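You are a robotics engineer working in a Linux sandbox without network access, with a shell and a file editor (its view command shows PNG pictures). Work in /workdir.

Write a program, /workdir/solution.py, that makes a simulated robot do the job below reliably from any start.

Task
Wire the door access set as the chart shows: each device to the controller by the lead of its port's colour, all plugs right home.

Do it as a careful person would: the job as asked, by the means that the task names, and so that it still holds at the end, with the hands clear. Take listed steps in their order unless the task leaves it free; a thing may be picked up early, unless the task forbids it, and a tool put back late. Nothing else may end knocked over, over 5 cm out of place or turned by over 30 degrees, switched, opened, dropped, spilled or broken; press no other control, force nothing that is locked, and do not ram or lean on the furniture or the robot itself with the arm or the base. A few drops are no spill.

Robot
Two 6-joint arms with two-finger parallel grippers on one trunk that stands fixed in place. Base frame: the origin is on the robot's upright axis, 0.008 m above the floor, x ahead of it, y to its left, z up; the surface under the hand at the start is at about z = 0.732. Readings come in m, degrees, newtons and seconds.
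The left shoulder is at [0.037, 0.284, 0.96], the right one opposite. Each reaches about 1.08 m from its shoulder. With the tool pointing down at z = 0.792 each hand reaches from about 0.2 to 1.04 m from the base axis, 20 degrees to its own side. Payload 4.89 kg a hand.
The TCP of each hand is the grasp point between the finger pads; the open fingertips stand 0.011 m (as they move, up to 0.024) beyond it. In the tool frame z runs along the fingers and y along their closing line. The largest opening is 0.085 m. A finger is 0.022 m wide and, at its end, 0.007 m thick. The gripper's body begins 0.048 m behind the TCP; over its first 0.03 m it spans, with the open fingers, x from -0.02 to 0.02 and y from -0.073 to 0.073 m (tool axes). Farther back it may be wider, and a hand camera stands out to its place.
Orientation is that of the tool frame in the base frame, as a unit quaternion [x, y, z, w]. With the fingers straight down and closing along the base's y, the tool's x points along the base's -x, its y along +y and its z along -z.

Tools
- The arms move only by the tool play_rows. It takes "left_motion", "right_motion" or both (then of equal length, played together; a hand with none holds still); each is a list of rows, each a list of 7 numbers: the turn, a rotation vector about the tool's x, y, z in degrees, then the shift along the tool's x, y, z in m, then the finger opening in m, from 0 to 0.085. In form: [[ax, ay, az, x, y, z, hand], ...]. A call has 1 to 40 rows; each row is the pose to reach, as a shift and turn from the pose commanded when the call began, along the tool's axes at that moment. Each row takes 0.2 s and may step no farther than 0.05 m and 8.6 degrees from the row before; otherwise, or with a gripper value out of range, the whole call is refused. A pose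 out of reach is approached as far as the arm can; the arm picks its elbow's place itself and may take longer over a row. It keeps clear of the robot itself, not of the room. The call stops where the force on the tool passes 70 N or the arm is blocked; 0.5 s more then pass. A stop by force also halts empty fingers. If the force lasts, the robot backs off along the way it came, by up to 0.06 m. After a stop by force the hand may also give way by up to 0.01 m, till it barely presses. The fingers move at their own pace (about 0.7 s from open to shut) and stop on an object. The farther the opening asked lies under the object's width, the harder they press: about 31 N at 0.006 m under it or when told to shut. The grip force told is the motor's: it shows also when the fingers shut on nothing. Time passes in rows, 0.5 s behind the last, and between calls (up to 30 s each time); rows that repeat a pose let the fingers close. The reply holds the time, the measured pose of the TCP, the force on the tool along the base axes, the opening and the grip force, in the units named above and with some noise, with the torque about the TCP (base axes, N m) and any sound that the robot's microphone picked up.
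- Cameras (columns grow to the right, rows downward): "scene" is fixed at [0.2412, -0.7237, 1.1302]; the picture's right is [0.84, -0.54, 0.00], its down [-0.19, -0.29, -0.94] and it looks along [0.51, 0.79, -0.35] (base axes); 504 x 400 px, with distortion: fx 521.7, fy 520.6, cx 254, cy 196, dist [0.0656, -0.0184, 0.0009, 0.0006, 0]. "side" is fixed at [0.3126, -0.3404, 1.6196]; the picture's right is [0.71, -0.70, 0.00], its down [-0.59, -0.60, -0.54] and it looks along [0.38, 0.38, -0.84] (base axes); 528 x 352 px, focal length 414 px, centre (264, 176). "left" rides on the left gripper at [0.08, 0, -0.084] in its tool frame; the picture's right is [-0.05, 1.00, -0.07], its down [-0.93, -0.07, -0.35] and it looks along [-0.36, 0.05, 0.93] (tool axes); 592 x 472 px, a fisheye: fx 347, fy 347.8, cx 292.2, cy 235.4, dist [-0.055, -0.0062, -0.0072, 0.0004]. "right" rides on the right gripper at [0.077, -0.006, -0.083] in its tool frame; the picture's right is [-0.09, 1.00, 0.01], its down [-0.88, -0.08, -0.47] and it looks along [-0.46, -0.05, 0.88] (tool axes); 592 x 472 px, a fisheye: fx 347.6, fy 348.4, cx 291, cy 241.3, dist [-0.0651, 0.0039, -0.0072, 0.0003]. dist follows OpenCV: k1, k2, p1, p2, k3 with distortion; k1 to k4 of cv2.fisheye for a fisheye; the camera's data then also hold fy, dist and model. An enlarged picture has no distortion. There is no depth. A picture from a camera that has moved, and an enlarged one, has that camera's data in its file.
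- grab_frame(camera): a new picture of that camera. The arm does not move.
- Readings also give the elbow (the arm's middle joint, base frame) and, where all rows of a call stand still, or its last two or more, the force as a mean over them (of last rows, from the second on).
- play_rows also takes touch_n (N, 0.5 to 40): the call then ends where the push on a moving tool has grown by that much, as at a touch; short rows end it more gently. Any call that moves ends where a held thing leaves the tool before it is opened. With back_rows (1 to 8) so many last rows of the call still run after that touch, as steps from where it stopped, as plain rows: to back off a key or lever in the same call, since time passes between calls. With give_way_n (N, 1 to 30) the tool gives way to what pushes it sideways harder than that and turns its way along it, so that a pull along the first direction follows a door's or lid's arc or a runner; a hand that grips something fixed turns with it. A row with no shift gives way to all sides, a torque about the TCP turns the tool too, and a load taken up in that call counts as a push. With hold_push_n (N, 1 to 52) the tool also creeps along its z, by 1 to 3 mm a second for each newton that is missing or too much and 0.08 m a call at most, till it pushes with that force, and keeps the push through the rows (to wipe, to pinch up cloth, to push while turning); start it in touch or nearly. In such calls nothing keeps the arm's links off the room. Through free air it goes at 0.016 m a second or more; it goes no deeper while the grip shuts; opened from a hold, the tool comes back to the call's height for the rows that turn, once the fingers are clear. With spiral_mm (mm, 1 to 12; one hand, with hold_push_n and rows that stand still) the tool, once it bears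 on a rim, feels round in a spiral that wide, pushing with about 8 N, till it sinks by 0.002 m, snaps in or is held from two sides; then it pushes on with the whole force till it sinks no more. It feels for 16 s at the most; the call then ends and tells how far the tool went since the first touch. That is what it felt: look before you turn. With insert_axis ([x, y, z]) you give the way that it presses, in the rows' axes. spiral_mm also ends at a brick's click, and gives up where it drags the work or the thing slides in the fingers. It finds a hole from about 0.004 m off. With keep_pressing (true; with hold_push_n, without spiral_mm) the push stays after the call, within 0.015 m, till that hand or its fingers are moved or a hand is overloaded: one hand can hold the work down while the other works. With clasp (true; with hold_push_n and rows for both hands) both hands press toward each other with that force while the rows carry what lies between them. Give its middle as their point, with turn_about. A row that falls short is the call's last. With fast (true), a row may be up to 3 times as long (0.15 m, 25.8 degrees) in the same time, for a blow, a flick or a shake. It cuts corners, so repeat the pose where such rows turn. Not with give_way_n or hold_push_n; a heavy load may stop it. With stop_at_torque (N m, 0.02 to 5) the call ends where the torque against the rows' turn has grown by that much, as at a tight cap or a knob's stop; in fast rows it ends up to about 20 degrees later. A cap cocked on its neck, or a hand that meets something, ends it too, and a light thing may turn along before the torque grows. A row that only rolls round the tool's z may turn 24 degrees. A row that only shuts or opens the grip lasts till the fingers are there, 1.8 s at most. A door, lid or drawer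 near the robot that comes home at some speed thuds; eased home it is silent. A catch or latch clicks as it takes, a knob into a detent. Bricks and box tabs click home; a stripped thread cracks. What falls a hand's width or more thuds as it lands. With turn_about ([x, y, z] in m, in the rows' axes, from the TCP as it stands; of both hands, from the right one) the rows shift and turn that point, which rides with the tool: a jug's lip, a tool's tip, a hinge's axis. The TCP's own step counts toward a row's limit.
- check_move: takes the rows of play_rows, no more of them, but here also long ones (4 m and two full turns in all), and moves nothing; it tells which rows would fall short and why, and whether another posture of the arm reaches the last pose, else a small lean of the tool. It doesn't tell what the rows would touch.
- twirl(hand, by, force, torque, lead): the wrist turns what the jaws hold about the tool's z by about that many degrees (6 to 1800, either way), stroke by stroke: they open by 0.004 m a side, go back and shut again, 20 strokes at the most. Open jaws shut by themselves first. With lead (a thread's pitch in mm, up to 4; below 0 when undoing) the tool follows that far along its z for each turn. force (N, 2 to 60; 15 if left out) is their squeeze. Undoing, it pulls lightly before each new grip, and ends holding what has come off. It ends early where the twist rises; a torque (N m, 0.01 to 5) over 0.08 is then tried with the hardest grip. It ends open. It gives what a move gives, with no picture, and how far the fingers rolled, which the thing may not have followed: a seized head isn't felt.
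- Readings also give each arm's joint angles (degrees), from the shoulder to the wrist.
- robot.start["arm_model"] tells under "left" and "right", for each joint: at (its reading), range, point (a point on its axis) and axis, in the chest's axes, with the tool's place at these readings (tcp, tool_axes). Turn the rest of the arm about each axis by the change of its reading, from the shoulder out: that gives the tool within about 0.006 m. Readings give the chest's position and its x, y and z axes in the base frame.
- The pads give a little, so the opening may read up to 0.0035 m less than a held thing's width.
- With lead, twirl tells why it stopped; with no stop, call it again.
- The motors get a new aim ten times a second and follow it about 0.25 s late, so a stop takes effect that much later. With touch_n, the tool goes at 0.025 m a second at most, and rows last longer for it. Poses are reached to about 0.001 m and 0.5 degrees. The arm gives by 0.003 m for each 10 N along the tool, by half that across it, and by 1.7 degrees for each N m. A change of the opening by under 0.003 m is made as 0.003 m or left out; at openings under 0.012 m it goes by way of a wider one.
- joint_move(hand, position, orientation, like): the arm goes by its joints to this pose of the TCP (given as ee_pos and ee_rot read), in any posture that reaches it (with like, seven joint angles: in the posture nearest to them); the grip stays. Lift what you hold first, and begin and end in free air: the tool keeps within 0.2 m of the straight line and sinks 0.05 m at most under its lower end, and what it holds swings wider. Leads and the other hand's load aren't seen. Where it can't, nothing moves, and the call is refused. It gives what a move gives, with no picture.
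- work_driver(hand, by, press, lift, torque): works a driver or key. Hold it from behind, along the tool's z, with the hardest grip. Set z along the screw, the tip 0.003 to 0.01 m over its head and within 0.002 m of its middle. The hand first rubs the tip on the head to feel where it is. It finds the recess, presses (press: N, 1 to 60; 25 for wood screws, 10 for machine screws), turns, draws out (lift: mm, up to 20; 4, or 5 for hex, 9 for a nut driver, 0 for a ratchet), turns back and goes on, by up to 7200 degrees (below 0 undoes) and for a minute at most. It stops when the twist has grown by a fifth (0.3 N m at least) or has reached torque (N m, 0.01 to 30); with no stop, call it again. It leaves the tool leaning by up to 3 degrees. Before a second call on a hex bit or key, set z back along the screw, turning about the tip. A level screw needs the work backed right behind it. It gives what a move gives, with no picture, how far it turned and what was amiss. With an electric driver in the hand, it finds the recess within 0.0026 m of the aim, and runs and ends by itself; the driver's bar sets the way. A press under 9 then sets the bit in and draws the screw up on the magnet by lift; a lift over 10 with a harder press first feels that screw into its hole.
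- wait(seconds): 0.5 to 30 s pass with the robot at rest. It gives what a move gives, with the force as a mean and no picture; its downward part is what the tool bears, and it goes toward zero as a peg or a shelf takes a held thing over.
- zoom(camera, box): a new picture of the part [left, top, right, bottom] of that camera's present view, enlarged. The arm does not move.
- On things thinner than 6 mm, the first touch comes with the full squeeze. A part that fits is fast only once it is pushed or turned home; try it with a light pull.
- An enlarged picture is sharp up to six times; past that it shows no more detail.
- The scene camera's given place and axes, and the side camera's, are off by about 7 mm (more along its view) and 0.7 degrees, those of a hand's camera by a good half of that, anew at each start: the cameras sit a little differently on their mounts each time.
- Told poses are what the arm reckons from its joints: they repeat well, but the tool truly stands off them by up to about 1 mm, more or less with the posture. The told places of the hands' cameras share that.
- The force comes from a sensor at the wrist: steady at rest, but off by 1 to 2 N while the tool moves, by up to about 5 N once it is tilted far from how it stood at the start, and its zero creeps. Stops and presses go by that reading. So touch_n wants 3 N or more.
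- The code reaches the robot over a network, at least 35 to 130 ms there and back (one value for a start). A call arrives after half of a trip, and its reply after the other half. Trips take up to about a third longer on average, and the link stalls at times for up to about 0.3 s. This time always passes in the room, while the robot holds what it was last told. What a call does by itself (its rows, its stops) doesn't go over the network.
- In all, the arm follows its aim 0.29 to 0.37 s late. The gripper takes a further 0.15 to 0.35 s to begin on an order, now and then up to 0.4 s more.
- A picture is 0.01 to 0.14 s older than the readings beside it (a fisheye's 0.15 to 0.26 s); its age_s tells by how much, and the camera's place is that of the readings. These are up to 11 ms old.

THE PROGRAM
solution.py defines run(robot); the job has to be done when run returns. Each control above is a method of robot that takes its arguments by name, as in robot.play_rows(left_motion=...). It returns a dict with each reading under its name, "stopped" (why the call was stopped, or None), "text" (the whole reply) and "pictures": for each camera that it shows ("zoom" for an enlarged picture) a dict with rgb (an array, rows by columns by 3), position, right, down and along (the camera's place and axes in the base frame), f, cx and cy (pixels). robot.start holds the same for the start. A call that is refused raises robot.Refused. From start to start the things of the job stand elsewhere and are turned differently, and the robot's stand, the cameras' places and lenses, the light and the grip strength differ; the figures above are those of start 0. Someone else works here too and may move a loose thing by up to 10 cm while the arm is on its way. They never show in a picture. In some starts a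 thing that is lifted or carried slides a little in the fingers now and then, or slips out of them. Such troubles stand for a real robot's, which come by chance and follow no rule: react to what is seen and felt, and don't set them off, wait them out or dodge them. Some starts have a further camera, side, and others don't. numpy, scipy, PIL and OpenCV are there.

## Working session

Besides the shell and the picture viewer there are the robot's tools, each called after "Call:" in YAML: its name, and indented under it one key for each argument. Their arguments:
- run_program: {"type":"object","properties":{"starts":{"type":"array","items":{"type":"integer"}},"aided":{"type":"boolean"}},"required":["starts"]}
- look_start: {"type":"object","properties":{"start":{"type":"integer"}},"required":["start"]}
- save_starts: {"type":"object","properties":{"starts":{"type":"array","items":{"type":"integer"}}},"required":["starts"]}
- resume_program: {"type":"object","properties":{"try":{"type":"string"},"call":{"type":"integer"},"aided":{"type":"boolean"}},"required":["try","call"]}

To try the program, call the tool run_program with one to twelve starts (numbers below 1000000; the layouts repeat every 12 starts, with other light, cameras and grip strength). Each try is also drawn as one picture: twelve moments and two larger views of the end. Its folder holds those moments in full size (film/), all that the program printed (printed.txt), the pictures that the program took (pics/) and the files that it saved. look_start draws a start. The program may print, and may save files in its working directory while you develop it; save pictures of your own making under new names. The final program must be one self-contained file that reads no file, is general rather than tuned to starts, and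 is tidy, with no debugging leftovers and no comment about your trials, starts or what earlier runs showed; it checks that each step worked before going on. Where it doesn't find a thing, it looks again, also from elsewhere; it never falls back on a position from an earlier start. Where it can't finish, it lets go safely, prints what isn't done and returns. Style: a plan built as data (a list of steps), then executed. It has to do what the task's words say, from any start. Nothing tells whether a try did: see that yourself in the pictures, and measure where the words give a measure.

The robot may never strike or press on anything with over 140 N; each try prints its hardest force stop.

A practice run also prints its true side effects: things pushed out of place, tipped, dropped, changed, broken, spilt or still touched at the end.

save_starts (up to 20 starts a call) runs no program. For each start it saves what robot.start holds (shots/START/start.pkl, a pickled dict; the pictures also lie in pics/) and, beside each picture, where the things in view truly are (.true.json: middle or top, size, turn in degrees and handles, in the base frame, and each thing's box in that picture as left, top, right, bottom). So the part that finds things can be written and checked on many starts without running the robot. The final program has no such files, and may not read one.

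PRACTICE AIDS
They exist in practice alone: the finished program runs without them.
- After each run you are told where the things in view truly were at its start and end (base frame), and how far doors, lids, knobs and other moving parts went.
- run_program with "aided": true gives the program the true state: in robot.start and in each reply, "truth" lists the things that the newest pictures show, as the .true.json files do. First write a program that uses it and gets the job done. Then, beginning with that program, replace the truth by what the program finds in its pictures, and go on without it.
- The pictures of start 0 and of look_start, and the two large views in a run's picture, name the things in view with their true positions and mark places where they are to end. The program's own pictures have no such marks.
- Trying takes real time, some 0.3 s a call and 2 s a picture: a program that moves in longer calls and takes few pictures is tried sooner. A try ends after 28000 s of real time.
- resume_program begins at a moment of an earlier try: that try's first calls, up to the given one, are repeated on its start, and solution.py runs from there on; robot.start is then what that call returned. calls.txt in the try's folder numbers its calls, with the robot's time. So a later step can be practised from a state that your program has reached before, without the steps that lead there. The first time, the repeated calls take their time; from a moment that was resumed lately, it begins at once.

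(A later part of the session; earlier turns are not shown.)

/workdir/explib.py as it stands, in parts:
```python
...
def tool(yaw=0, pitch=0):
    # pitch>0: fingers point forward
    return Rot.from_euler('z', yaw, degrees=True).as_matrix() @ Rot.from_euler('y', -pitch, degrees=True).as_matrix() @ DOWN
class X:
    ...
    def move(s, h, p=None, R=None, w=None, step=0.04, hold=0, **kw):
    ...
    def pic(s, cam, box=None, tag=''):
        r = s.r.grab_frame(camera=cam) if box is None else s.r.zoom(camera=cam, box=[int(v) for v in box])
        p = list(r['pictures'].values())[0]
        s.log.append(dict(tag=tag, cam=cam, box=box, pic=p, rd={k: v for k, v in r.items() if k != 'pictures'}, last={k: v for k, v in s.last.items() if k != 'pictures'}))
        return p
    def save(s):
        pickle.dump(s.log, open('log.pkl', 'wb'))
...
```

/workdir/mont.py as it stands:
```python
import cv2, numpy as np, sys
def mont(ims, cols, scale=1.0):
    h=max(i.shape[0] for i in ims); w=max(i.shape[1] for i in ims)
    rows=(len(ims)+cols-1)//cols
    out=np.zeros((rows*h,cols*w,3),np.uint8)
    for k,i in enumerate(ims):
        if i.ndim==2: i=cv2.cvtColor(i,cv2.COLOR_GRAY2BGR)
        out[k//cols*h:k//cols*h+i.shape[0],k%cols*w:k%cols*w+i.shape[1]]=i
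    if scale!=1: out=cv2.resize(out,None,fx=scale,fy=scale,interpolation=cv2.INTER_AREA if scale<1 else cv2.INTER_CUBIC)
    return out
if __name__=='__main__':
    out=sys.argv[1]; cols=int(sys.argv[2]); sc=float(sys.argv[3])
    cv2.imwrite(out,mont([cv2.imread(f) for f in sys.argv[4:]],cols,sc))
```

View /workdir/runs/002_start0/film.png

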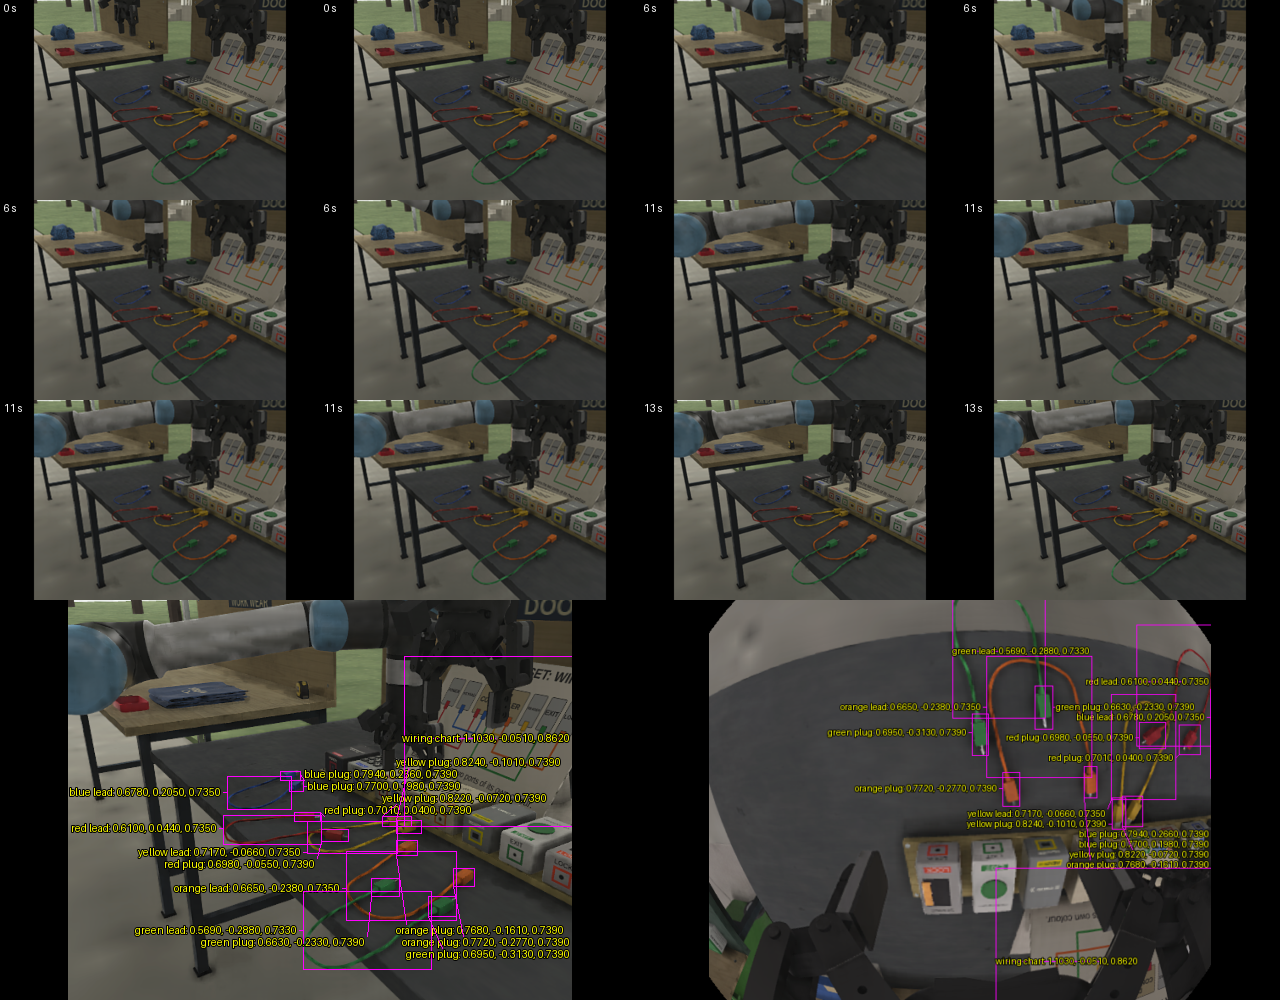

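```bash
cd /workdir; cat explib.py > solution.py; cat >> solution.py <<'E'
def run(robot):
    x = X(robot)
    for h, s in (('left', 1), ('right', -1)):
        x.move(h, [0.76, 0.19 * s, 0.96], tool(0, 0), hold=2)
    for h, s in (('left', 1), ('right', -1)):
        x.pic(h, tag='top')
        x.pic(h, [60, 30, 532, 330], tag='topz')
    for h, s in (('left', 1), ('right', -1)):
        x.move(h, [0.74, 0.17 * s, 0.90], tool(0, 35), hold=2)
    for h, s in (('left', 1), ('right', -1)):
        x.pic(h, tag='front')
        x.pic(h, [60, 200, 532, 272], tag='frontz')
    x.save()
E
```

```text
(no output)
```

Call:
run_program:
  starts: [0,1,2,3,4,5,6,7,8,9,10,11]
  aided: true

```text
start 0: the program ran to its end; ended at 9 s after 12 calls; force stops 0; side effects: none; picture: runs/003_start0/film.png
truly, at the start (base frame, m): blue lead middle [0.678, 0.205, 0.735]; blue plug middle [0.794, 0.266, 0.739], turned -85.0 degrees; blue plug middle [0.77, 0.198, 0.739], turned -59.0 degrees; red lead middle [0.61, 0.044, 0.735]; red plug middle [0.701, 0.04, 0.739], turned -130.0 degrees; red plug middle [0.698, -0.055, 0.739], turned -147.0 degrees; yellow lead middle [0.717, -0.066, 0.735]; yellow plug middle [0.822, -0.072, 0.739], turned -114.0 degrees; yellow plug middle [0.824, -0.101, 0.739], turned -89.0 degrees; orange lead middle [0.665, -0.238, 0.735]; orange plug middle [0.768, -0.161, 0.739], turned -82.0 degrees; orange plug middle [0.772, -0.277, 0.739], turned -78.0 degrees; green lead middle [0.569, -0.288, 0.733]; green plug middle [0.663, -0.233, 0.739], turned -85.0 degrees; green plug middle [0.695, -0.313, 0.739], turned -85.0 degrees
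truly, at the end (base frame, m): blue lead middle [0.678, 0.205, 0.735]; blue plug middle [0.794, 0.266, 0.739], turned -85.0 degrees; blue plug middle [0.77, 0.198, 0.739], turned -59.0 degrees; red lead middle [0.61, 0.044, 0.735]; red plug middle [0.701, 0.04, 0.739], turned -130.0 degrees; red plug middle [0.698, -0.055, 0.739], turned -147.0 degrees; yellow lead middle [0.717, -0.066, 0.735]; yellow plug middle [0.822, -0.072, 0.739], turned -114.0 degrees; yellow plug middle [0.824, -0.101, 0.739], turned -89.0 degrees; orange lead middle [0.665, -0.238, 0.735]; orange plug middle [0.768, -0.161, 0.739], turned -82.0 degrees; orange plug middle [0.772, -0.277, 0.739], turned -78.0 degrees; green lead middle [0.569, -0.288, 0.733]; green plug middle [0.663, -0.233, 0.739], turned -85.0 degrees; green plug middle [0.695, -0.313, 0.739], turned -85.0 degrees; wiring chart middle [1.103, -0.051, 0.862], turned -98.0 degrees
move left [0.76 0.19 0.96] err mm [-0.2  0.1 -0.5] deg [-0.11 -0.11  0.  ] None F [-0.3, -1.1, 0.4] w 0.0851 0.1 t 1.8 []
move right [ 0.76 -0.19  0.96] err mm [-0.1  0.9 -0.4] deg [0. 0. 0.] None F [-0.1, -0.6, -0.1] w 0.0851 0.1 t 3.9 []
move left [0.74 0.17 0.9 ] err mm [ 0.3 -0.1  0.5] deg [ 0.14  0.34 -0.07] None F [-1.3, 1.1, 1.8] w 0.0851 0.1 t 6.3 []
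move right [ 0.74 -0.17  0.9 ] err mm [-0.1  0.1  0.5] deg [ 0.18 -0.17  0.18] None F [-1.0, -0.6, -0.1] w 0.0851 0.1 t 8.5 []

start 1: the program ran to its end; ended at 11 s after 12 calls; force stops 0; side effects: none; picture: runs/003_start1/film.png
truly, at the start (base frame, m): blue lead middle [0.614, 0.157, 0.751]; blue plug middle [0.73, 0.212, 0.755], turned -85.0 degrees; blue plug middle [0.717, 0.1, 0.755], turned -93.0 degrees; red lead middle [0.7, 0.118, 0.751]; red plug middle [0.817, 0.16, 0.755], turned -96.0 degrees; red plug middle [0.794, 0.085, 0.755], turned -72.0 degrees; yellow lead middle [0.711, -0.026, 0.752]; yellow plug middle [0.809, -0.024, 0.755], turned -124.0 degrees; yellow plug middle [0.806, -0.121, 0.755], turned -122.0 degrees; orange lead middle [0.639, -0.079, 0.751]; orange plug middle [0.734, -0.049, 0.755], turned -106.0 degrees; orange plug middle [0.758, -0.116, 0.755], turned -90.0 degrees; green lead middle [0.644, -0.281, 0.751]; green plug middle [0.721, -0.163, 0.755], turned -57.0 degrees; green plug middle [0.767, -0.366, 0.755], turned -105.0 degrees
truly, at the end (base frame, m): blue lead middle [0.614, 0.157, 0.751]; blue plug middle [0.73, 0.212, 0.755], turned -85.0 degrees; blue plug middle [0.717, 0.1, 0.755], turned -93.0 degrees; red lead middle [0.7, 0.118, 0.751]; red plug middle [0.817, 0.16, 0.755], turned -96.0 degrees; red plug middle [0.794, 0.085, 0.755], turned -72.0 degrees; yellow lead middle [0.711, -0.026, 0.752]; yellow plug middle [0.809, -0.024, 0.755], turned -124.0 degrees; yellow plug middle [0.806, -0.121, 0.755], turned -122.0 degrees; orange lead middle [0.639, -0.079, 0.751]; orange plug middle [0.734, -0.049, 0.755], turned -106.0 degrees; orange plug middle [0.758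, -0.116, 0.755], turned -90.0 degrees; green lead middle [0.644, -0.281, 0.751]; green plug middle [0.721, -0.163, 0.755], turned -57.0 degrees; green plug middle [0.767, -0.366, 0.755], turned -105.0 degrees; wiring chart middle [1.132, -0.12, 0.882], turned -85.0 degrees
move left [0.76 0.19 0.96] err mm [-0.3 -0.8 -0.4] deg [0. 0. 0.] None F [-0.1, -0.3, 0.1] w 0.0853 0.0 t 2.6 []
move right [ 0.76 -0.19  0.96] err mm [-0.4 -0.4  0.1] deg [ 0.   -0.11  0.  ] None F [0.0, -0.6, -0.5] w 0.0853 0.1 t 4.9 []
move left [0.74 0.17 0.9 ] err mm [ 0.1 -0.2 -0.1] deg [ 0.14  0.34 -0.07] None F [-0.5, -2.2, 0.7] w 0.0853 0.0 t 7.8 []
move right [ 0.74 -0.17  0.9 ] err mm [-0.6  0.   0.3] deg [-0.14 -0.02  0.07] None F [0.0, -1.0, 0.6] w 0.0853 0.1 t 10.0 []

start 2: the program ran to its end; ended at 9 s after 12 calls; force stops 0; side effects: none; picture: runs/003_start2/film.png
truly, at the start (base frame, m): blue lead middle [0.604, 0.176, 0.733]; blue plug middle [0.706, 0.145, 0.74], turned -126.0 degrees; blue plug middle [0.696, 0.108, 0.74], turned -113.0 degrees; red lead middle [0.657, -0.021, 0.737]; red plug middle [0.773, 0.01, 0.74], turned -97.0 degrees; red plug middle [0.753, -0.092, 0.74], turned -104.0 degrees; yellow lead middle [0.681, -0.076, 0.736]; yellow plug middle [0.793, -0.009, 0.74], turned -78.0 degrees; yellow plug middle [0.786, -0.138, 0.74], turned -91.0 degrees; orange lead middle [0.726, -0.083, 0.738]; orange plug middle [0.85, -0.016, 0.74], turned -69.0 degrees; orange plug middle [0.806, -0.176, 0.74], turned -111.0 degrees; green lead middle [0.648, -0.4, 0.736]; green plug middle [0.754, -0.324, 0.74], turned -82.0 degrees; green plug middle [0.743, -0.436, 0.74], turned -38.0 degrees
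truly, at the end (base frame, m): blue lead middle [0.604, 0.176, 0.733]; blue plug middle [0.706, 0.145, 0.74], turned -126.0 degrees; blue plug middle [0.696, 0.108, 0.74], turned -113.0 degrees; red lead middle [0.657, -0.021, 0.737]; red plug middle [0.773, 0.01, 0.74], turned -97.0 degrees; red plug middle [0.753, -0.092, 0.74], turned -104.0 degrees; yellow lead middle [0.681, -0.076, 0.736]; yellow plug middle [0.793, -0.009, 0.74], turned -78.0 degrees; yellow plug middle [0.786, -0.138, 0.74], turned -91.0 degrees; orange lead middle [0.726, -0.083, 0.738]; orange plug middle [0.85, -0.016, 0.74], turned -69.0 degrees; orange plug middle [0.806, -0.176, 0.74], turned -111.0 degrees; green lead middle [0.648, -0.4, 0.736]; green plug middle [0.754, -0.324, 0.74], turned -82.0 degrees; green plug middle [0.743, -0.436, 0.74], turned -38.0 degrees
move left [0.76 0.19 0.96] err mm [-0.2 -0.3  0.2] deg [0. 0. 0.] None F [-0.3, -0.4, -0.3] w 0.0852 0.0 t 2.3 []
move right [ 0.76 -0.19  0.96] err mm [-0.8  0.5  0.2] deg [0. 0. 0.] None F [-0.2, -0.6, 0.5] w 0.0852 0.1 t 4.6 []
move left [0.74 0.17 0.9 ] err mm [ 0.2 -0.1 -0.4] deg [ 0.11 -0.17  0.03] None F [0.9, 0.1, 0.6] w 0.0852 0.1 t 7.0 []
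move right [ 0.74 -0.17  0.9 ] err mm [ 0.5  0.4 -0.3] deg [0.  0.2 0. ] None F [-0.5, -0.9, 0.1] w 0.0852 0.0 t 9.1 []

start 3: the program ran to its end; ended at 9 s after 12 calls; force stops 0; side effects: none; picture: runs/003_start3/film.png
truly, at the start (base frame, m): blue lead middle [0.722, 0.458, 0.741]; blue plug middle [0.864, 0.483, 0.745], turned -96.0 degrees; blue plug middle [0.783, 0.404, 0.745], turned -64.0 degrees; red lead middle [0.641, 0.23, 0.742]; red plug middle [0.727, 0.329, 0.745], turned -72.0 degrees; red plug middle [0.749, 0.21, 0.745], turned -56.0 degrees; yellow lead middle [0.644, 0.135, 0.741]; yellow plug middle [0.768, 0.173, 0.745], turned -86.0 degrees; yellow plug middle [0.739, 0.101, 0.745], turned -91.0 degrees; orange lead middle [0.697, -0.047, 0.742]; orange plug middle [0.79, 0.026, 0.745], turned -77.0 degrees; orange plug middle [0.813, -0.071, 0.745], turned -77.0 degrees; green lead middle [0.652, -0.116, 0.741]; green plug middle [0.772, -0.121, 0.745], turned -118.0 degrees; green plug middle [0.728, -0.21, 0.745], turned -116.0 degrees
truly, at the end (base frame, m): blue lead middle [0.722, 0.458, 0.741]; blue plug middle [0.864, 0.483, 0.745], turned -96.0 degrees; blue plug middle [0.783, 0.404, 0.745], turned -64.0 degrees; red lead middle [0.641, 0.23, 0.742]; red plug middle [0.727, 0.329, 0.745], turned -72.0 degrees; red plug middle [0.749, 0.21, 0.745], turned -56.0 degrees; yellow lead middle [0.644, 0.135, 0.741]; yellow plug middle [0.768, 0.173, 0.745], turned -86.0 degrees; yellow plug middle [0.739, 0.101, 0.745], turned -91.0 degrees; orange lead middle [0.697, -0.047, 0.742]; orange plug middle [0.79, 0.026, 0.745], turned -77.0 degrees; orange plug middle [0.813, -0.071, 0.745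], turned -77.0 degrees; green lead middle [0.652, -0.116, 0.741]; green plug middle [0.772, -0.121, 0.745], turned -118.0 degrees; green plug middle [0.728, -0.21, 0.745], turned -116.0 degrees; wiring chart middle [1.171, 0.147, 0.861], turned -98.0 degrees
move left [0.76 0.19 0.96] err mm [-0.3  0.4 -0.1] deg [0.   0.11 0.  ] None F [-0.3, 0.2, 0.0] w 0.0851 0.0 t 2.4 []
move right [ 0.76 -0.19  0.96] err mm [-0.2 -0.3 -0.4] deg [0. 0. 0.] None F [-0.1, 0.0, 0.4] w 0.0851 0.1 t 4.1 []
move left [0.74 0.17 0.9 ] err mm [ 0.7 -0.1  0.3] deg [-0.11 -0.06 -0.03] None F [1.2, -1.0, -0.6] w 0.0851 0.1 t 6.5 []
move right [ 0.74 -0.17  0.9 ] err mm [ 0.2 -0.1  0. ] deg [0.   0.09 0.  ] None F [0.9, 1.1, 0.1] w 0.0851 0.0 t 8.7 []

start 4: the program ran to its end; ended at 10 s after 12 calls; force stops 0; side effects: none; picture: runs/003_start4/film.png
truly, at the start (base frame, m): blue lead middle [0.71, 0.256, 0.737]; blue plug middle [0.805, 0.315, 0.741], turned -76.0 degrees; blue plug middle [0.832, 0.205, 0.741], turned -98.0 degrees; red lead middle [0.618, 0.052, 0.736]; red plug middle [0.732, 0.106, 0.741], turned -75.0 degrees; red plug middle [0.719, 0.005, 0.742], turned -88.0 degrees; yellow lead middle [0.719, 0.005, 0.738]; yellow plug middle [0.821, 0.014, 0.741], turned -120.0 degrees; yellow plug middle [0.821, -0.038, 0.741], turned -65.0 degrees; orange lead middle [0.638, -0.077, 0.737]; orange plug middle [0.765, -0.017, 0.741], turned -85.0 degrees; orange plug middle [0.719, -0.157, 0.741], turned -84.0 degrees; green lead middle [0.704, -0.172, 0.738]; green plug middle [0.835, -0.135, 0.741], turned -102.0 degrees; green plug middle [0.78, -0.267, 0.741], turned -108.0 degrees
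truly, at the end (base frame, m): blue lead middle [0.71, 0.256, 0.737]; blue plug middle [0.805, 0.315, 0.741], turned -76.0 degrees; blue plug middle [0.832, 0.205, 0.741], turned -98.0 degrees; red lead middle [0.618, 0.052, 0.736]; red plug middle [0.732, 0.106, 0.741], turned -75.0 degrees; red plug middle [0.719, 0.005, 0.742], turned -88.0 degrees; yellow lead middle [0.719, 0.005, 0.738]; yellow plug middle [0.821, 0.014, 0.741], turned -120.0 degrees; yellow plug middle [0.821, -0.038, 0.741], turned -65.0 degrees; orange lead middle [0.638, -0.077, 0.737]; orange plug middle [0.765, -0.017, 0.741], turned -85.0 degrees; orange plug middle [0.719, -0.157, 0.741], turned -84.0 degrees; green lead middle [0.704, -0.172, 0.738]; green plug middle [0.835, -0.135, 0.741], turned -102.0 degrees; green plug middle [0.78, -0.267, 0.741], turned -108.0 degrees; wiring chart middle [1.154, -0.123, 0.873], turned -96.0 degrees
move left [0.76 0.19 0.96] err mm [-0.2  0.2 -0.1] deg [0. 0. 0.] None F [-0.1, -0.1, 0.2] w 0.0853 0.1 t 2.5 []
move right [ 0.76 -0.19  0.96] err mm [-0.4 -0.2 -0.2] deg [0.   0.11 0.  ] None F [-0.1, 0.1, -0.3] w 0.0853 0.1 t 5.1 []
move left [0.74 0.17 0.9 ] err mm [ 1.  -0.4  0.2] deg [ 0.14  0.09 -0.07] None F [0.5, 0.9, -0.9] w 0.0853 0.2 t 7.6 []
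move right [ 0.74 -0.17  0.9 ] err mm [ 0.2  0.  -0.3] deg [-0.03  0.31  0.11] None F [-0.7, -2.9, -0.3] w 0.0853 0.1 t 9.8 []

start 5: the program ran to its end; ended at 10 s after 12 calls; force stops 0; side effects: none; picture: runs/003_start5/film.png
truly, at the start (base frame, m): blue lead middle [0.626, 0.1, 0.74]; blue plug middle [0.68, 0.166, 0.745], turned -95.0 degrees; blue plug middle [0.769, 0.103, 0.745], turned -63.0 degrees; red lead middle [0.723, 0.089, 0.742]; red plug middle [0.836, 0.156, 0.745], turned -102.0 degrees; red plug middle [0.815, 0.058, 0.745], turned -102.0 degrees; yellow lead middle [0.708, -0.077, 0.742]; yellow plug middle [0.771, -0.036, 0.745], turned -111.0 degrees; yellow plug middle [0.849, -0.093, 0.745], turned -78.0 degrees; orange lead middle [0.65, -0.141, 0.741]; orange plug middle [0.766, -0.1, 0.745], turned -84.0 degrees; orange plug middle [0.74, -0.181, 0.745], turned -58.0 degrees; green lead middle [0.702, -0.341, 0.741]; green plug middle [0.838, -0.314, 0.745], turned -103.0 degrees; green plug middle [0.777, -0.418, 0.745], turned -95.0 degrees
truly, at the end (base frame, m): blue lead middle [0.626, 0.1, 0.74]; blue plug middle [0.68, 0.166, 0.745], turned -95.0 degrees; blue plug middle [0.769, 0.103, 0.745], turned -63.0 degrees; red lead middle [0.723, 0.089, 0.742]; red plug middle [0.836, 0.156, 0.745], turned -102.0 degrees; red plug middle [0.815, 0.058, 0.745], turned -102.0 degrees; yellow lead middle [0.708, -0.077, 0.742]; yellow plug middle [0.771, -0.036, 0.745], turned -111.0 degrees; yellow plug middle [0.849, -0.093, 0.745], turned -78.0 degrees; orange lead middle [0.65, -0.141, 0.741]; orange plug middle [0.766, -0.1, 0.745], turned -84.0 degrees; orange plug middle [0.74, -0.181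, 0.745], turned -58.0 degrees; green lead middle [0.702, -0.341, 0.741]; green plug middle [0.838, -0.314, 0.745], turned -103.0 degrees; green plug middle [0.777, -0.418, 0.745], turned -95.0 degrees; wiring chart middle [1.146, -0.102, 0.879], turned -87.0 degrees
move left [0.76 0.19 0.96] err mm [-0.1  0.1 -0.4] deg [0. 0. 0.] None F [-0.5, 0.8, 0.0] w 0.0852 0.1 t 2.5 []
move right [ 0.76 -0.19  0.96] err mm [-0.8  0.1 -0.2] deg [0. 0. 0.] None F [-0.3, -0.1, -0.1] w 0.0852 0.0 t 5.0 []
move left [0.74 0.17 0.9 ] err mm [0.  0.  0.4] deg [-0.14 -0.02  0.07] None F [0.5, -0.1, 2.9] w 0.0852 0.0 t 7.3 []
move right [ 0.74 -0.17  0.9 ] err mm [0.5 0.5 0.5] deg [-0.03 -0.06  0.11] None F [-1.7, 0.9, 0.4] w 0.0852 0.0 t 9.4 []

start 6: the program ran to its end; ended at 9 s after 12 calls; force stops 0; side effects: none; picture: runs/003_start6/film.png
truly, at the start (base frame, m): blue lead middle [0.725, 0.13, 0.745]; blue plug middle [0.815, 0.222, 0.749], turned -56.0 degrees; blue plug middle [0.808, 0.162, 0.749], turned -34.0 degrees; red lead middle [0.633, 0.085, 0.747]; red plug middle [0.735, 0.027, 0.75], turned -100.0 degrees; red plug middle [0.685, 0.005, 0.749], turned -122.0 degrees; yellow lead middle [0.723, 0.047, 0.747]; yellow plug middle [0.849, 0.051, 0.749], turned -153.0 degrees; yellow plug middle [0.77, -0.052, 0.749], turned -135.0 degrees; orange lead middle [0.692, -0.13, 0.745]; orange plug middle [0.799, -0.079, 0.749], turned -83.0 degrees; orange plug middle [0.794, -0.137, 0.749], turned -69.0 degrees; green lead middle [0.679, -0.334, 0.745]; green plug middle [0.804, -0.289, 0.749], turned -94.0 degrees; green plug middle [0.768, -0.409, 0.749], turned -97.0 degrees
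truly, at the end (base frame, m): blue lead middle [0.725, 0.13, 0.745]; blue plug middle [0.815, 0.222, 0.749], turned -56.0 degrees; blue plug middle [0.808, 0.162, 0.749], turned -34.0 degrees; red lead middle [0.633, 0.085, 0.747]; red plug middle [0.735, 0.027, 0.75], turned -100.0 degrees; red plug middle [0.685, 0.005, 0.749], turned -122.0 degrees; yellow lead middle [0.723, 0.047, 0.747]; yellow plug middle [0.849, 0.051, 0.749], turned -153.0 degrees; yellow plug middle [0.77, -0.052, 0.749], turned -135.0 degrees; orange lead middle [0.692, -0.13, 0.745]; orange plug middle [0.799, -0.079, 0.749], turned -83.0 degrees; orange plug middle [0.794, -0.137, 0.749], turned -69.0 degrees; green lead middle [0.679, -0.334, 0.745]; green plug middle [0.804, -0.289, 0.749], turned -94.0 degrees; green plug middle [0.768, -0.409, 0.749], turned -97.0 degrees; wiring chart middle [1.158, -0.081, 0.883], turned -99.0 degrees
move left [0.76 0.19 0.96] err mm [-0.2 -0.3 -0.2] deg [-0.11  0.    0.  ] None F [0.2, -0.1, 0.0] w 0.0853 0.1 t 2.5 []
move right [ 0.76 -0.19  0.96] err mm [ 0.2 -0.3  0.2] deg [0. 0. 0.] None F [0.2, -0.6, -0.5] w 0.0853 0.1 t 4.7 []
move left [0.74 0.17 0.9 ] err mm [-0.2 -0.2  0. ] deg [ 0.22 -0.17  0.07] None F [-0.4, -0.1, -0.3] w 0.0853 0.1 t 7.0 []
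move right [ 0.74 -0.17  0.9 ] err mm [0.1 0.2 0.1] deg [-0.03  0.2   0.11] None F [2.5, -3.4, -2.3] w 0.0853 0.0 t 9.0 []

start 7: the program ran to its end; ended at 9 s after 12 calls; force stops 0; side effects: none; picture: runs/003_start7/film.png
truly, at the start (base frame, m): blue lead middle [0.609, 0.206, 0.747]; blue plug middle [0.71, 0.291, 0.752], turned -97.0 degrees; blue plug middle [0.716, 0.11, 0.753], turned -104.0 degrees; red lead middle [0.719, 0.125, 0.748]; red plug middle [0.821, 0.154, 0.752], turned -101.0 degrees; red plug middle [0.826, 0.125, 0.752], turned -64.0 degrees; yellow lead middle [0.716, 0.022, 0.748]; yellow plug middle [0.844, 0.025, 0.752], turned -120.0 degrees; yellow plug middle [0.795, -0.043, 0.752], turned -108.0 degrees; orange lead middle [0.69, -0.138, 0.748]; orange plug middle [0.809, -0.123, 0.752], turned -108.0 degrees; orange plug middle [0.779, -0.218, 0.752], turned -108.0 degrees; green lead middle [0.619, -0.195, 0.749]; green plug middle [0.748, -0.166, 0.752], turned -111.0 degrees; green plug middle [0.685, -0.314, 0.752], turned -122.0 degrees
truly, at the end (base frame, m): blue lead middle [0.609, 0.206, 0.747]; blue plug middle [0.71, 0.291, 0.752], turned -97.0 degrees; blue plug middle [0.716, 0.11, 0.753], turned -104.0 degrees; red lead middle [0.719, 0.125, 0.748]; red plug middle [0.821, 0.154, 0.752], turned -101.0 degrees; red plug middle [0.826, 0.125, 0.752], turned -64.0 degrees; yellow lead middle [0.716, 0.022, 0.748]; yellow plug middle [0.844, 0.025, 0.752], turned -120.0 degrees; yellow plug middle [0.795, -0.043, 0.752], turned -108.0 degrees; orange lead middle [0.69, -0.138, 0.748]; orange plug middle [0.809, -0.123, 0.752], turned -108.0 degrees; orange plug middle [0.779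, -0.218, 0.752], turned -108.0 degrees; green lead middle [0.619, -0.195, 0.749]; green plug middle [0.748, -0.166, 0.752], turned -111.0 degrees; green plug middle [0.685, -0.314, 0.752], turned -122.0 degrees
move left [0.76 0.19 0.96] err mm [-0.6 -0.7 -0.1] deg [0. 0. 0.] None F [0.2, -0.5, -0.1] w 0.0851 0.0 t 2.3 []
move right [ 0.76 -0.19  0.96] err mm [ 0.1 -0.1 -0.2] deg [0. 0. 0.] None F [-0.2, -0.4, -0.1] w 0.0851 0.0 t 4.2 []
move left [0.74 0.17 0.9 ] err mm [0.5 0.3 0.5] deg [0.  0.2 0. ] None F [0.2, -0.7, -0.7] w 0.0851 0.0 t 6.4 []
move right [ 0.74 -0.17  0.9 ] err mm [-0.2 -0.2  0.7] deg [0.11 0.2  0.03] None F [0.3, 1.6, -0.8] w 0.0851 0.0 t 8.5 []

start 8: the program ran to its end; ended at 10 s after 12 calls; force stops 0; side effects: none; picture: runs/003_start8/film.png
truly, at the start (base frame, m): blue lead middle [0.742, 0.328, 0.735]; blue plug middle [0.846, 0.413, 0.738], turned -48.0 degrees; blue plug middle [0.82, 0.343, 0.738], turned -42.0 degrees; red lead middle [0.71, 0.159, 0.736]; red plug middle [0.784, 0.251, 0.738], turned -64.0 degrees; red plug middle [0.829, 0.161, 0.738], turned -64.0 degrees; yellow lead middle [0.691, 0.091, 0.735]; yellow plug middle [0.81, 0.117, 0.739], turned -102.0 degrees; yellow plug middle [0.785, 0.019, 0.738], turned -102.0 degrees; orange lead middle [0.676, -0.077, 0.735]; orange plug middle [0.811, -0.075, 0.738], turned -95.0 degrees; orange plug middle [0.744, -0.106, 0.738], turned -73.0 degrees; green lead middle [0.678, -0.182, 0.735]; green plug middle [0.804, -0.228, 0.738], turned -140.0 degrees; green plug middle [0.726, -0.256, 0.738], turned -110.0 degrees
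truly, at the end (base frame, m): blue lead middle [0.742, 0.328, 0.735]; blue plug middle [0.846, 0.413, 0.738], turned -48.0 degrees; blue plug middle [0.82, 0.343, 0.738], turned -42.0 degrees; red lead middle [0.71, 0.159, 0.736]; red plug middle [0.784, 0.251, 0.738], turned -64.0 degrees; red plug middle [0.829, 0.161, 0.738], turned -64.0 degrees; yellow lead middle [0.691, 0.091, 0.735]; yellow plug middle [0.81, 0.117, 0.739], turned -102.0 degrees; yellow plug middle [0.785, 0.019, 0.738], turned -102.0 degrees; orange lead middle [0.676, -0.077, 0.735]; orange plug middle [0.811, -0.075, 0.738], turned -95.0 degrees; orange plug middle [0.744, -0.106, 0.738], turned -73.0 degrees; green lead middle [0.678, -0.182, 0.735]; green plug middle [0.804, -0.228, 0.738], turned -140.0 degrees; green plug middle [0.726, -0.256, 0.738], turned -110.0 degrees
move left [0.76 0.19 0.96] err mm [ 0.2  0.5 -0.8] deg [ 0.   -0.23 -0.23] None F [0.1, 0.0, -0.2] w 0.0851 0.0 t 2.8 []
move right [ 0.76 -0.19  0.96] err mm [ 0.1  0.6 -0.1] deg [0.   0.11 0.  ] None F [-0.8, 0.2, 0.1] w 0.0851 0.0 t 5.1 []
move left [0.74 0.17 0.9 ] err mm [-0.2 -0.3  0.4] deg [-0.03  0.2   0.11] None F [-0.2, -2.0, 0.3] w 0.0851 0.1 t 7.6 []
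move right [ 0.74 -0.17  0.9 ] err mm [-0.4 -0.3  0.5] deg [-0.11  0.2  -0.03] None F [1.0, 2.0, -1.7] w 0.0851 0.1 t 9.8 []

start 9: the program ran to its end; ended at 10 s after 12 calls; force stops 0; side effects: none; picture: runs/003_start9/film.png
truly, at the start (base frame, m): blue lead middle [0.686, 0.205, 0.754]; blue plug middle [0.78, 0.273, 0.757], turned -84.0 degrees; blue plug middle [0.806, 0.178, 0.757], turned -74.0 degrees; red lead middle [0.746, 0.188, 0.753]; red plug middle [0.852, 0.186, 0.757], turned -130.0 degrees; red plug middle [0.835, 0.111, 0.757], turned -94.0 degrees; yellow lead middle [0.711, 0.021, 0.753]; yellow plug middle [0.84, 0.072, 0.757], turned -83.0 degrees; yellow plug middle [0.8, -0.031, 0.757], turned -86.0 degrees; orange lead middle [0.698, -0.039, 0.754]; orange plug middle [0.81, 0.025, 0.757], turned -85.0 degrees; orange plug middle [0.799, -0.084, 0.757], turned -79.0 degrees; green lead middle [0.72, -0.25, 0.753]; green plug middle [0.832, -0.195, 0.757], turned -89.0 degrees; green plug middle [0.818, -0.29, 0.757], turned -55.0 degrees
truly, at the end (base frame, m): blue lead middle [0.686, 0.205, 0.754]; blue plug middle [0.78, 0.273, 0.757], turned -84.0 degrees; blue plug middle [0.806, 0.178, 0.757], turned -74.0 degrees; red lead middle [0.746, 0.188, 0.753]; red plug middle [0.852, 0.186, 0.757], turned -130.0 degrees; red plug middle [0.835, 0.111, 0.757], turned -94.0 degrees; yellow lead middle [0.711, 0.021, 0.753]; yellow plug middle [0.84, 0.072, 0.757], turned -83.0 degrees; yellow plug middle [0.8, -0.031, 0.757], turned -86.0 degrees; orange lead middle [0.698, -0.039, 0.754]; orange plug middle [0.81, 0.025, 0.757], turned -85.0 degrees; orange plug middle [0.799, -0.084, 0.757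], turned -79.0 degrees; green lead middle [0.72, -0.25, 0.753]; green plug middle [0.832, -0.195, 0.757], turned -89.0 degrees; green plug middle [0.818, -0.29, 0.757], turned -55.0 degrees; wiring chart middle [1.14, 0.133, 0.878], turned -79.0 degrees
move left [0.76 0.19 0.96] err mm [ 0.   0.  -0.4] deg [0. 0. 0.] None F [-0.5, 0.0, 0.1] w 0.0852 0.0 t 2.5 []
move right [ 0.76 -0.19  0.96] err mm [-0.5  0.3 -0.6] deg [0. 0. 0.] None F [0.2, 0.1, -0.3] w 0.0852 0.0 t 5.1 []
move left [0.74 0.17 0.9 ] err mm [-0.2 -0.5  0.3] deg [-0.22 -0.02 -0.07] None F [-0.6, 0.0, -0.1] w 0.0852 0.0 t 7.4 []
move right [ 0.74 -0.17  0.9 ] err mm [-0.2  0.   0.6] deg [-0.14 -0.17  0.07] None F [-0.7, 0.0, -0.4] w 0.0852 0.1 t 9.5 []

start 10: the program ran to its end; ended at 9 s after 12 calls; force stops 0; side effects: none; picture: runs/003_start10/film.png
truly, at the start (base frame, m): blue lead middle [0.665, 0.328, 0.739]; blue plug middle [0.755, 0.374, 0.743], turned -110.0 degrees; blue plug middle [0.78, 0.233, 0.743], turned -117.0 degrees; red lead middle [0.69, 0.085, 0.741]; red plug middle [0.768, 0.16, 0.743], turned -61.0 degrees; red plug middle [0.814, 0.032, 0.743], turned -74.0 degrees; yellow lead middle [0.694, 0.036, 0.739]; yellow plug middle [0.801, 0.066, 0.743], turned -125.0 degrees; yellow plug middle [0.795, -0.037, 0.743], turned -109.0 degrees; orange lead middle [0.596, -0.051, 0.737]; orange plug middle [0.698, 0.037, 0.744], turned -76.0 degrees; orange plug middle [0.702, -0.105, 0.744], turned -78.0 degrees; green lead middle [0.707, -0.126, 0.739]; green plug middle [0.826, -0.107, 0.743], turned -106.0 degrees; green plug middle [0.799, -0.204, 0.743], turned -106.0 degrees
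truly, at the end (base frame, m): blue lead middle [0.665, 0.328, 0.739]; blue plug middle [0.755, 0.374, 0.743], turned -110.0 degrees; blue plug middle [0.78, 0.233, 0.743], turned -117.0 degrees; red lead middle [0.69, 0.085, 0.741]; red plug middle [0.768, 0.16, 0.743], turned -61.0 degrees; red plug middle [0.814, 0.032, 0.743], turned -74.0 degrees; yellow lead middle [0.694, 0.036, 0.739]; yellow plug middle [0.801, 0.066, 0.743], turned -125.0 degrees; yellow plug middle [0.795, -0.037, 0.743], turned -109.0 degrees; orange lead middle [0.596, -0.051, 0.737]; orange plug middle [0.698, 0.037, 0.744], turned -76.0 degrees; orange plug middle [0.702, -0.105, 0.744], turned -78.0 degrees; green lead middle [0.707, -0.126, 0.739]; green plug middle [0.826, -0.107, 0.743], turned -106.0 degrees; green plug middle [0.799, -0.204, 0.743], turned -106.0 degrees; wiring chart middle [1.159, 0.137, 0.874], turned -95.0 degrees
move left [0.76 0.19 0.96] err mm [ 0.1 -0.2  0. ] deg [0. 0. 0.] None F [-0.6, 0.3, 0.1] w 0.0853 0.1 t 2.0 []
move right [ 0.76 -0.19  0.96] err mm [-0.1  0.  -0.8] deg [0. 0. 0.] None F [-0.4, 0.0, 0.4] w 0.0853 0.1 t 4.5 []
move left [0.74 0.17 0.9 ] err mm [0.4 0.4 0. ] deg [0.18 0.09 0.18] None F [-0.1, -1.2, 0.8] w 0.0853 0.0 t 6.9 []
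move right [ 0.74 -0.17  0.9 ] err mm [ 0.2 -0.1  0.5] deg [ 0.   -0.02  0.  ] None F [0.4, -0.6, 0.9] w 0.0853 0.2 t 9.0 []

start 11: the program ran to its end; ended at 9 s after 12 calls; force stops 0; side effects: none; picture: runs/003_start11/film.png
truly, at the start (base frame, m): blue lead middle [0.707, 0.242, 0.748]; blue plug middle [0.797, 0.298, 0.752], turned -79.0 degrees; blue plug middle [0.821, 0.266, 0.752], turned -64.0 degrees; red lead middle [0.707, 0.001, 0.748]; red plug middle [0.797, 0.081, 0.752], turned -74.0 degrees; red plug middle [0.825, -0.014, 0.752], turned -73.0 degrees; yellow lead middle [0.713, -0.007, 0.75]; yellow plug middle [0.832, 0.042, 0.752], turned -91.0 degrees; yellow plug middle [0.814, -0.063, 0.752], turned -89.0 degrees; orange lead middle [0.641, -0.052, 0.751]; orange plug middle [0.756, 0.012, 0.752], turned -63.0 degrees; orange plug middle [0.738, -0.093, 0.752], turned -83.0 degrees; green lead middle [0.72, -0.41, 0.748]; green plug middle [0.74, -0.267, 0.752], turned -28.0 degrees; green plug middle [0.84, -0.389, 0.752], turned -40.0 degrees
truly, at the end (base frame, m): blue lead middle [0.707, 0.242, 0.748]; blue plug middle [0.797, 0.298, 0.752], turned -79.0 degrees; blue plug middle [0.821, 0.266, 0.752], turned -64.0 degrees; red lead middle [0.707, 0.001, 0.748]; red plug middle [0.797, 0.081, 0.752], turned -74.0 degrees; red plug middle [0.825, -0.014, 0.752], turned -73.0 degrees; yellow lead middle [0.713, -0.007, 0.75]; yellow plug middle [0.832, 0.042, 0.752], turned -91.0 degrees; yellow plug middle [0.814, -0.063, 0.752], turned -89.0 degrees; orange lead middle [0.641, -0.052, 0.751]; orange plug middle [0.756, 0.012, 0.752], turned -63.0 degrees; orange plug middle [0.738, -0.093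, 0.752], turned -83.0 degrees; green lead middle [0.72, -0.41, 0.748]; green plug middle [0.74, -0.267, 0.752], turned -28.0 degrees; green plug middle [0.84, -0.389, 0.752], turned -40.0 degrees; wiring chart middle [1.163, -0.112, 0.87], turned -92.0 degrees
move left [0.76 0.19 0.96] err mm [-0.4  0.2 -0.1] deg [0.   0.   0.11] None F [-0.3, 0.2, 0.1] w 0.0852 0.0 t 2.3 []
move right [ 0.76 -0.19  0.96] err mm [-0.1  0.7 -0.5] deg [0. 0. 0.] None F [-0.7, 0.1, 0.1] w 0.0852 0.0 t 4.6 []
move left [0.74 0.17 0.9 ] err mm [0.4 0.1 0. ] deg [-0.03 -0.02  0.11] None F [0.5, 0.1, 1.1] w 0.0852 0.1 t 6.9 []
move right [ 0.74 -0.17  0.9 ] err mm [-0.1 -0.1 -0.1] deg [-0.14 -0.06  0.07] None F [0.4, -1.0, -1.8] w 0.0852 0.1 t 9.0 []
```

```bash
cd /workdir; python3 - <<'E'
import pickle,cv2
from mont import mont
A=[];B=[]
for s in range(12):
    L=pickle.load(open(f'runs/003_start{s}/log.pkl','rb'))
    if s==0:
        for l in L: print(l['tag'],l['box'], {k:v for k,v in l['pic'].items() if k in('f','cx','cy')}, l['pic']['rgb'].shape)
    print(s,[(l['pic']['rgb'].shape[:2],l['pic']['f']) for l in L[:4]])
    h=s%2
    A.append(L[1+2*h]['pic']['rgb'][::-1,::-1,::-1]);B.append(L[5+2*h]['pic']['rgb'][::-1,::-1,::-1])
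cv2.imwrite('v/a.png',mont(A,4,0.7));cv2.imwrite('v/b.png',mont([b[150:450] for b in B],3,1))
E
```

```text
top None {'f': 347.0, 'cx': 292.2, 'cy': 235.4} (472, 592, 3)
topz [60, 30, 532, 330] {'f': 274.6, 'cx': 287.2, 'cy': 377.1} (592, 592, 3)
top None {'f': 347.6, 'cx': 291.0, 'cy': 241.3} (472, 592, 3)
topz [60, 30, 532, 330] {'f': 270.3, 'cx': 284.4, 'cy': 385.3} (592, 592, 3)
front None {'f': 347.0, 'cx': 292.2, 'cy': 235.4} (472, 592, 3)
frontz [60, 200, 532, 272] {'f': 348.7, 'cx': 288.5, 'cy': 295.1} (592, 592, 3)
front None {'f': 347.6, 'cx': 291.0, 'cy': 241.3} (472, 592, 3)
frontz [60, 200, 532, 272] {'f': 347.5, 'cx': 286.2, 'cy': 302.7} (592, 592, 3)
0 [((472, 592), 347.0), ((592, 592), 274.6), ((472, 592), 347.6), ((592, 592), 270.3)]
1 [((472, 592), 322.1), ((592, 592), 226.7), ((472, 592), 354.5), ((592, 592), 280.3)]
2 [((472, 592), 326.9), ((592, 592), 266.1), ((472, 592), 341.4), ((592, 592), 251.2)]
3 [((472, 592), 343.9), ((592, 592), 267.2), ((472, 592), 348.4), ((592, 592), 279.2)]
4 [((472, 592), 350.6), ((592, 592), 277.4), ((472, 592), 344.1), ((592, 592), 265.4)]
5 [((472, 592), 352.9), ((592, 592), 264.5), ((472, 592), 353.5), ((592, 592), 247.7)]
6 [((472, 592), 346.2), ((592, 592), 268.5), ((472, 592), 323.5), ((592, 592), 224.2)]
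7 [((472, 592), 326.2), ((592, 592), 221.6), ((472, 592), 337.1), ((592, 592), 225.2)]
8 [((472, 592), 342.9), ((592, 592), 270.5), ((472, 592), 348.8), ((592, 592), 216.3)]
9 [((472, 592), 339.4), ((592, 592), 243.3), ((472, 592), 343.1), ((592, 592), 273.6)]
10 [((472, 592), 363.8), ((592, 592), 271.7), ((472, 592), 346.8), ((592, 592), 266.9)]
11 [((472, 592), 331.1), ((592, 592), 224.7), ((472, 592), 330.3), ((592, 592), 229.3)]
```

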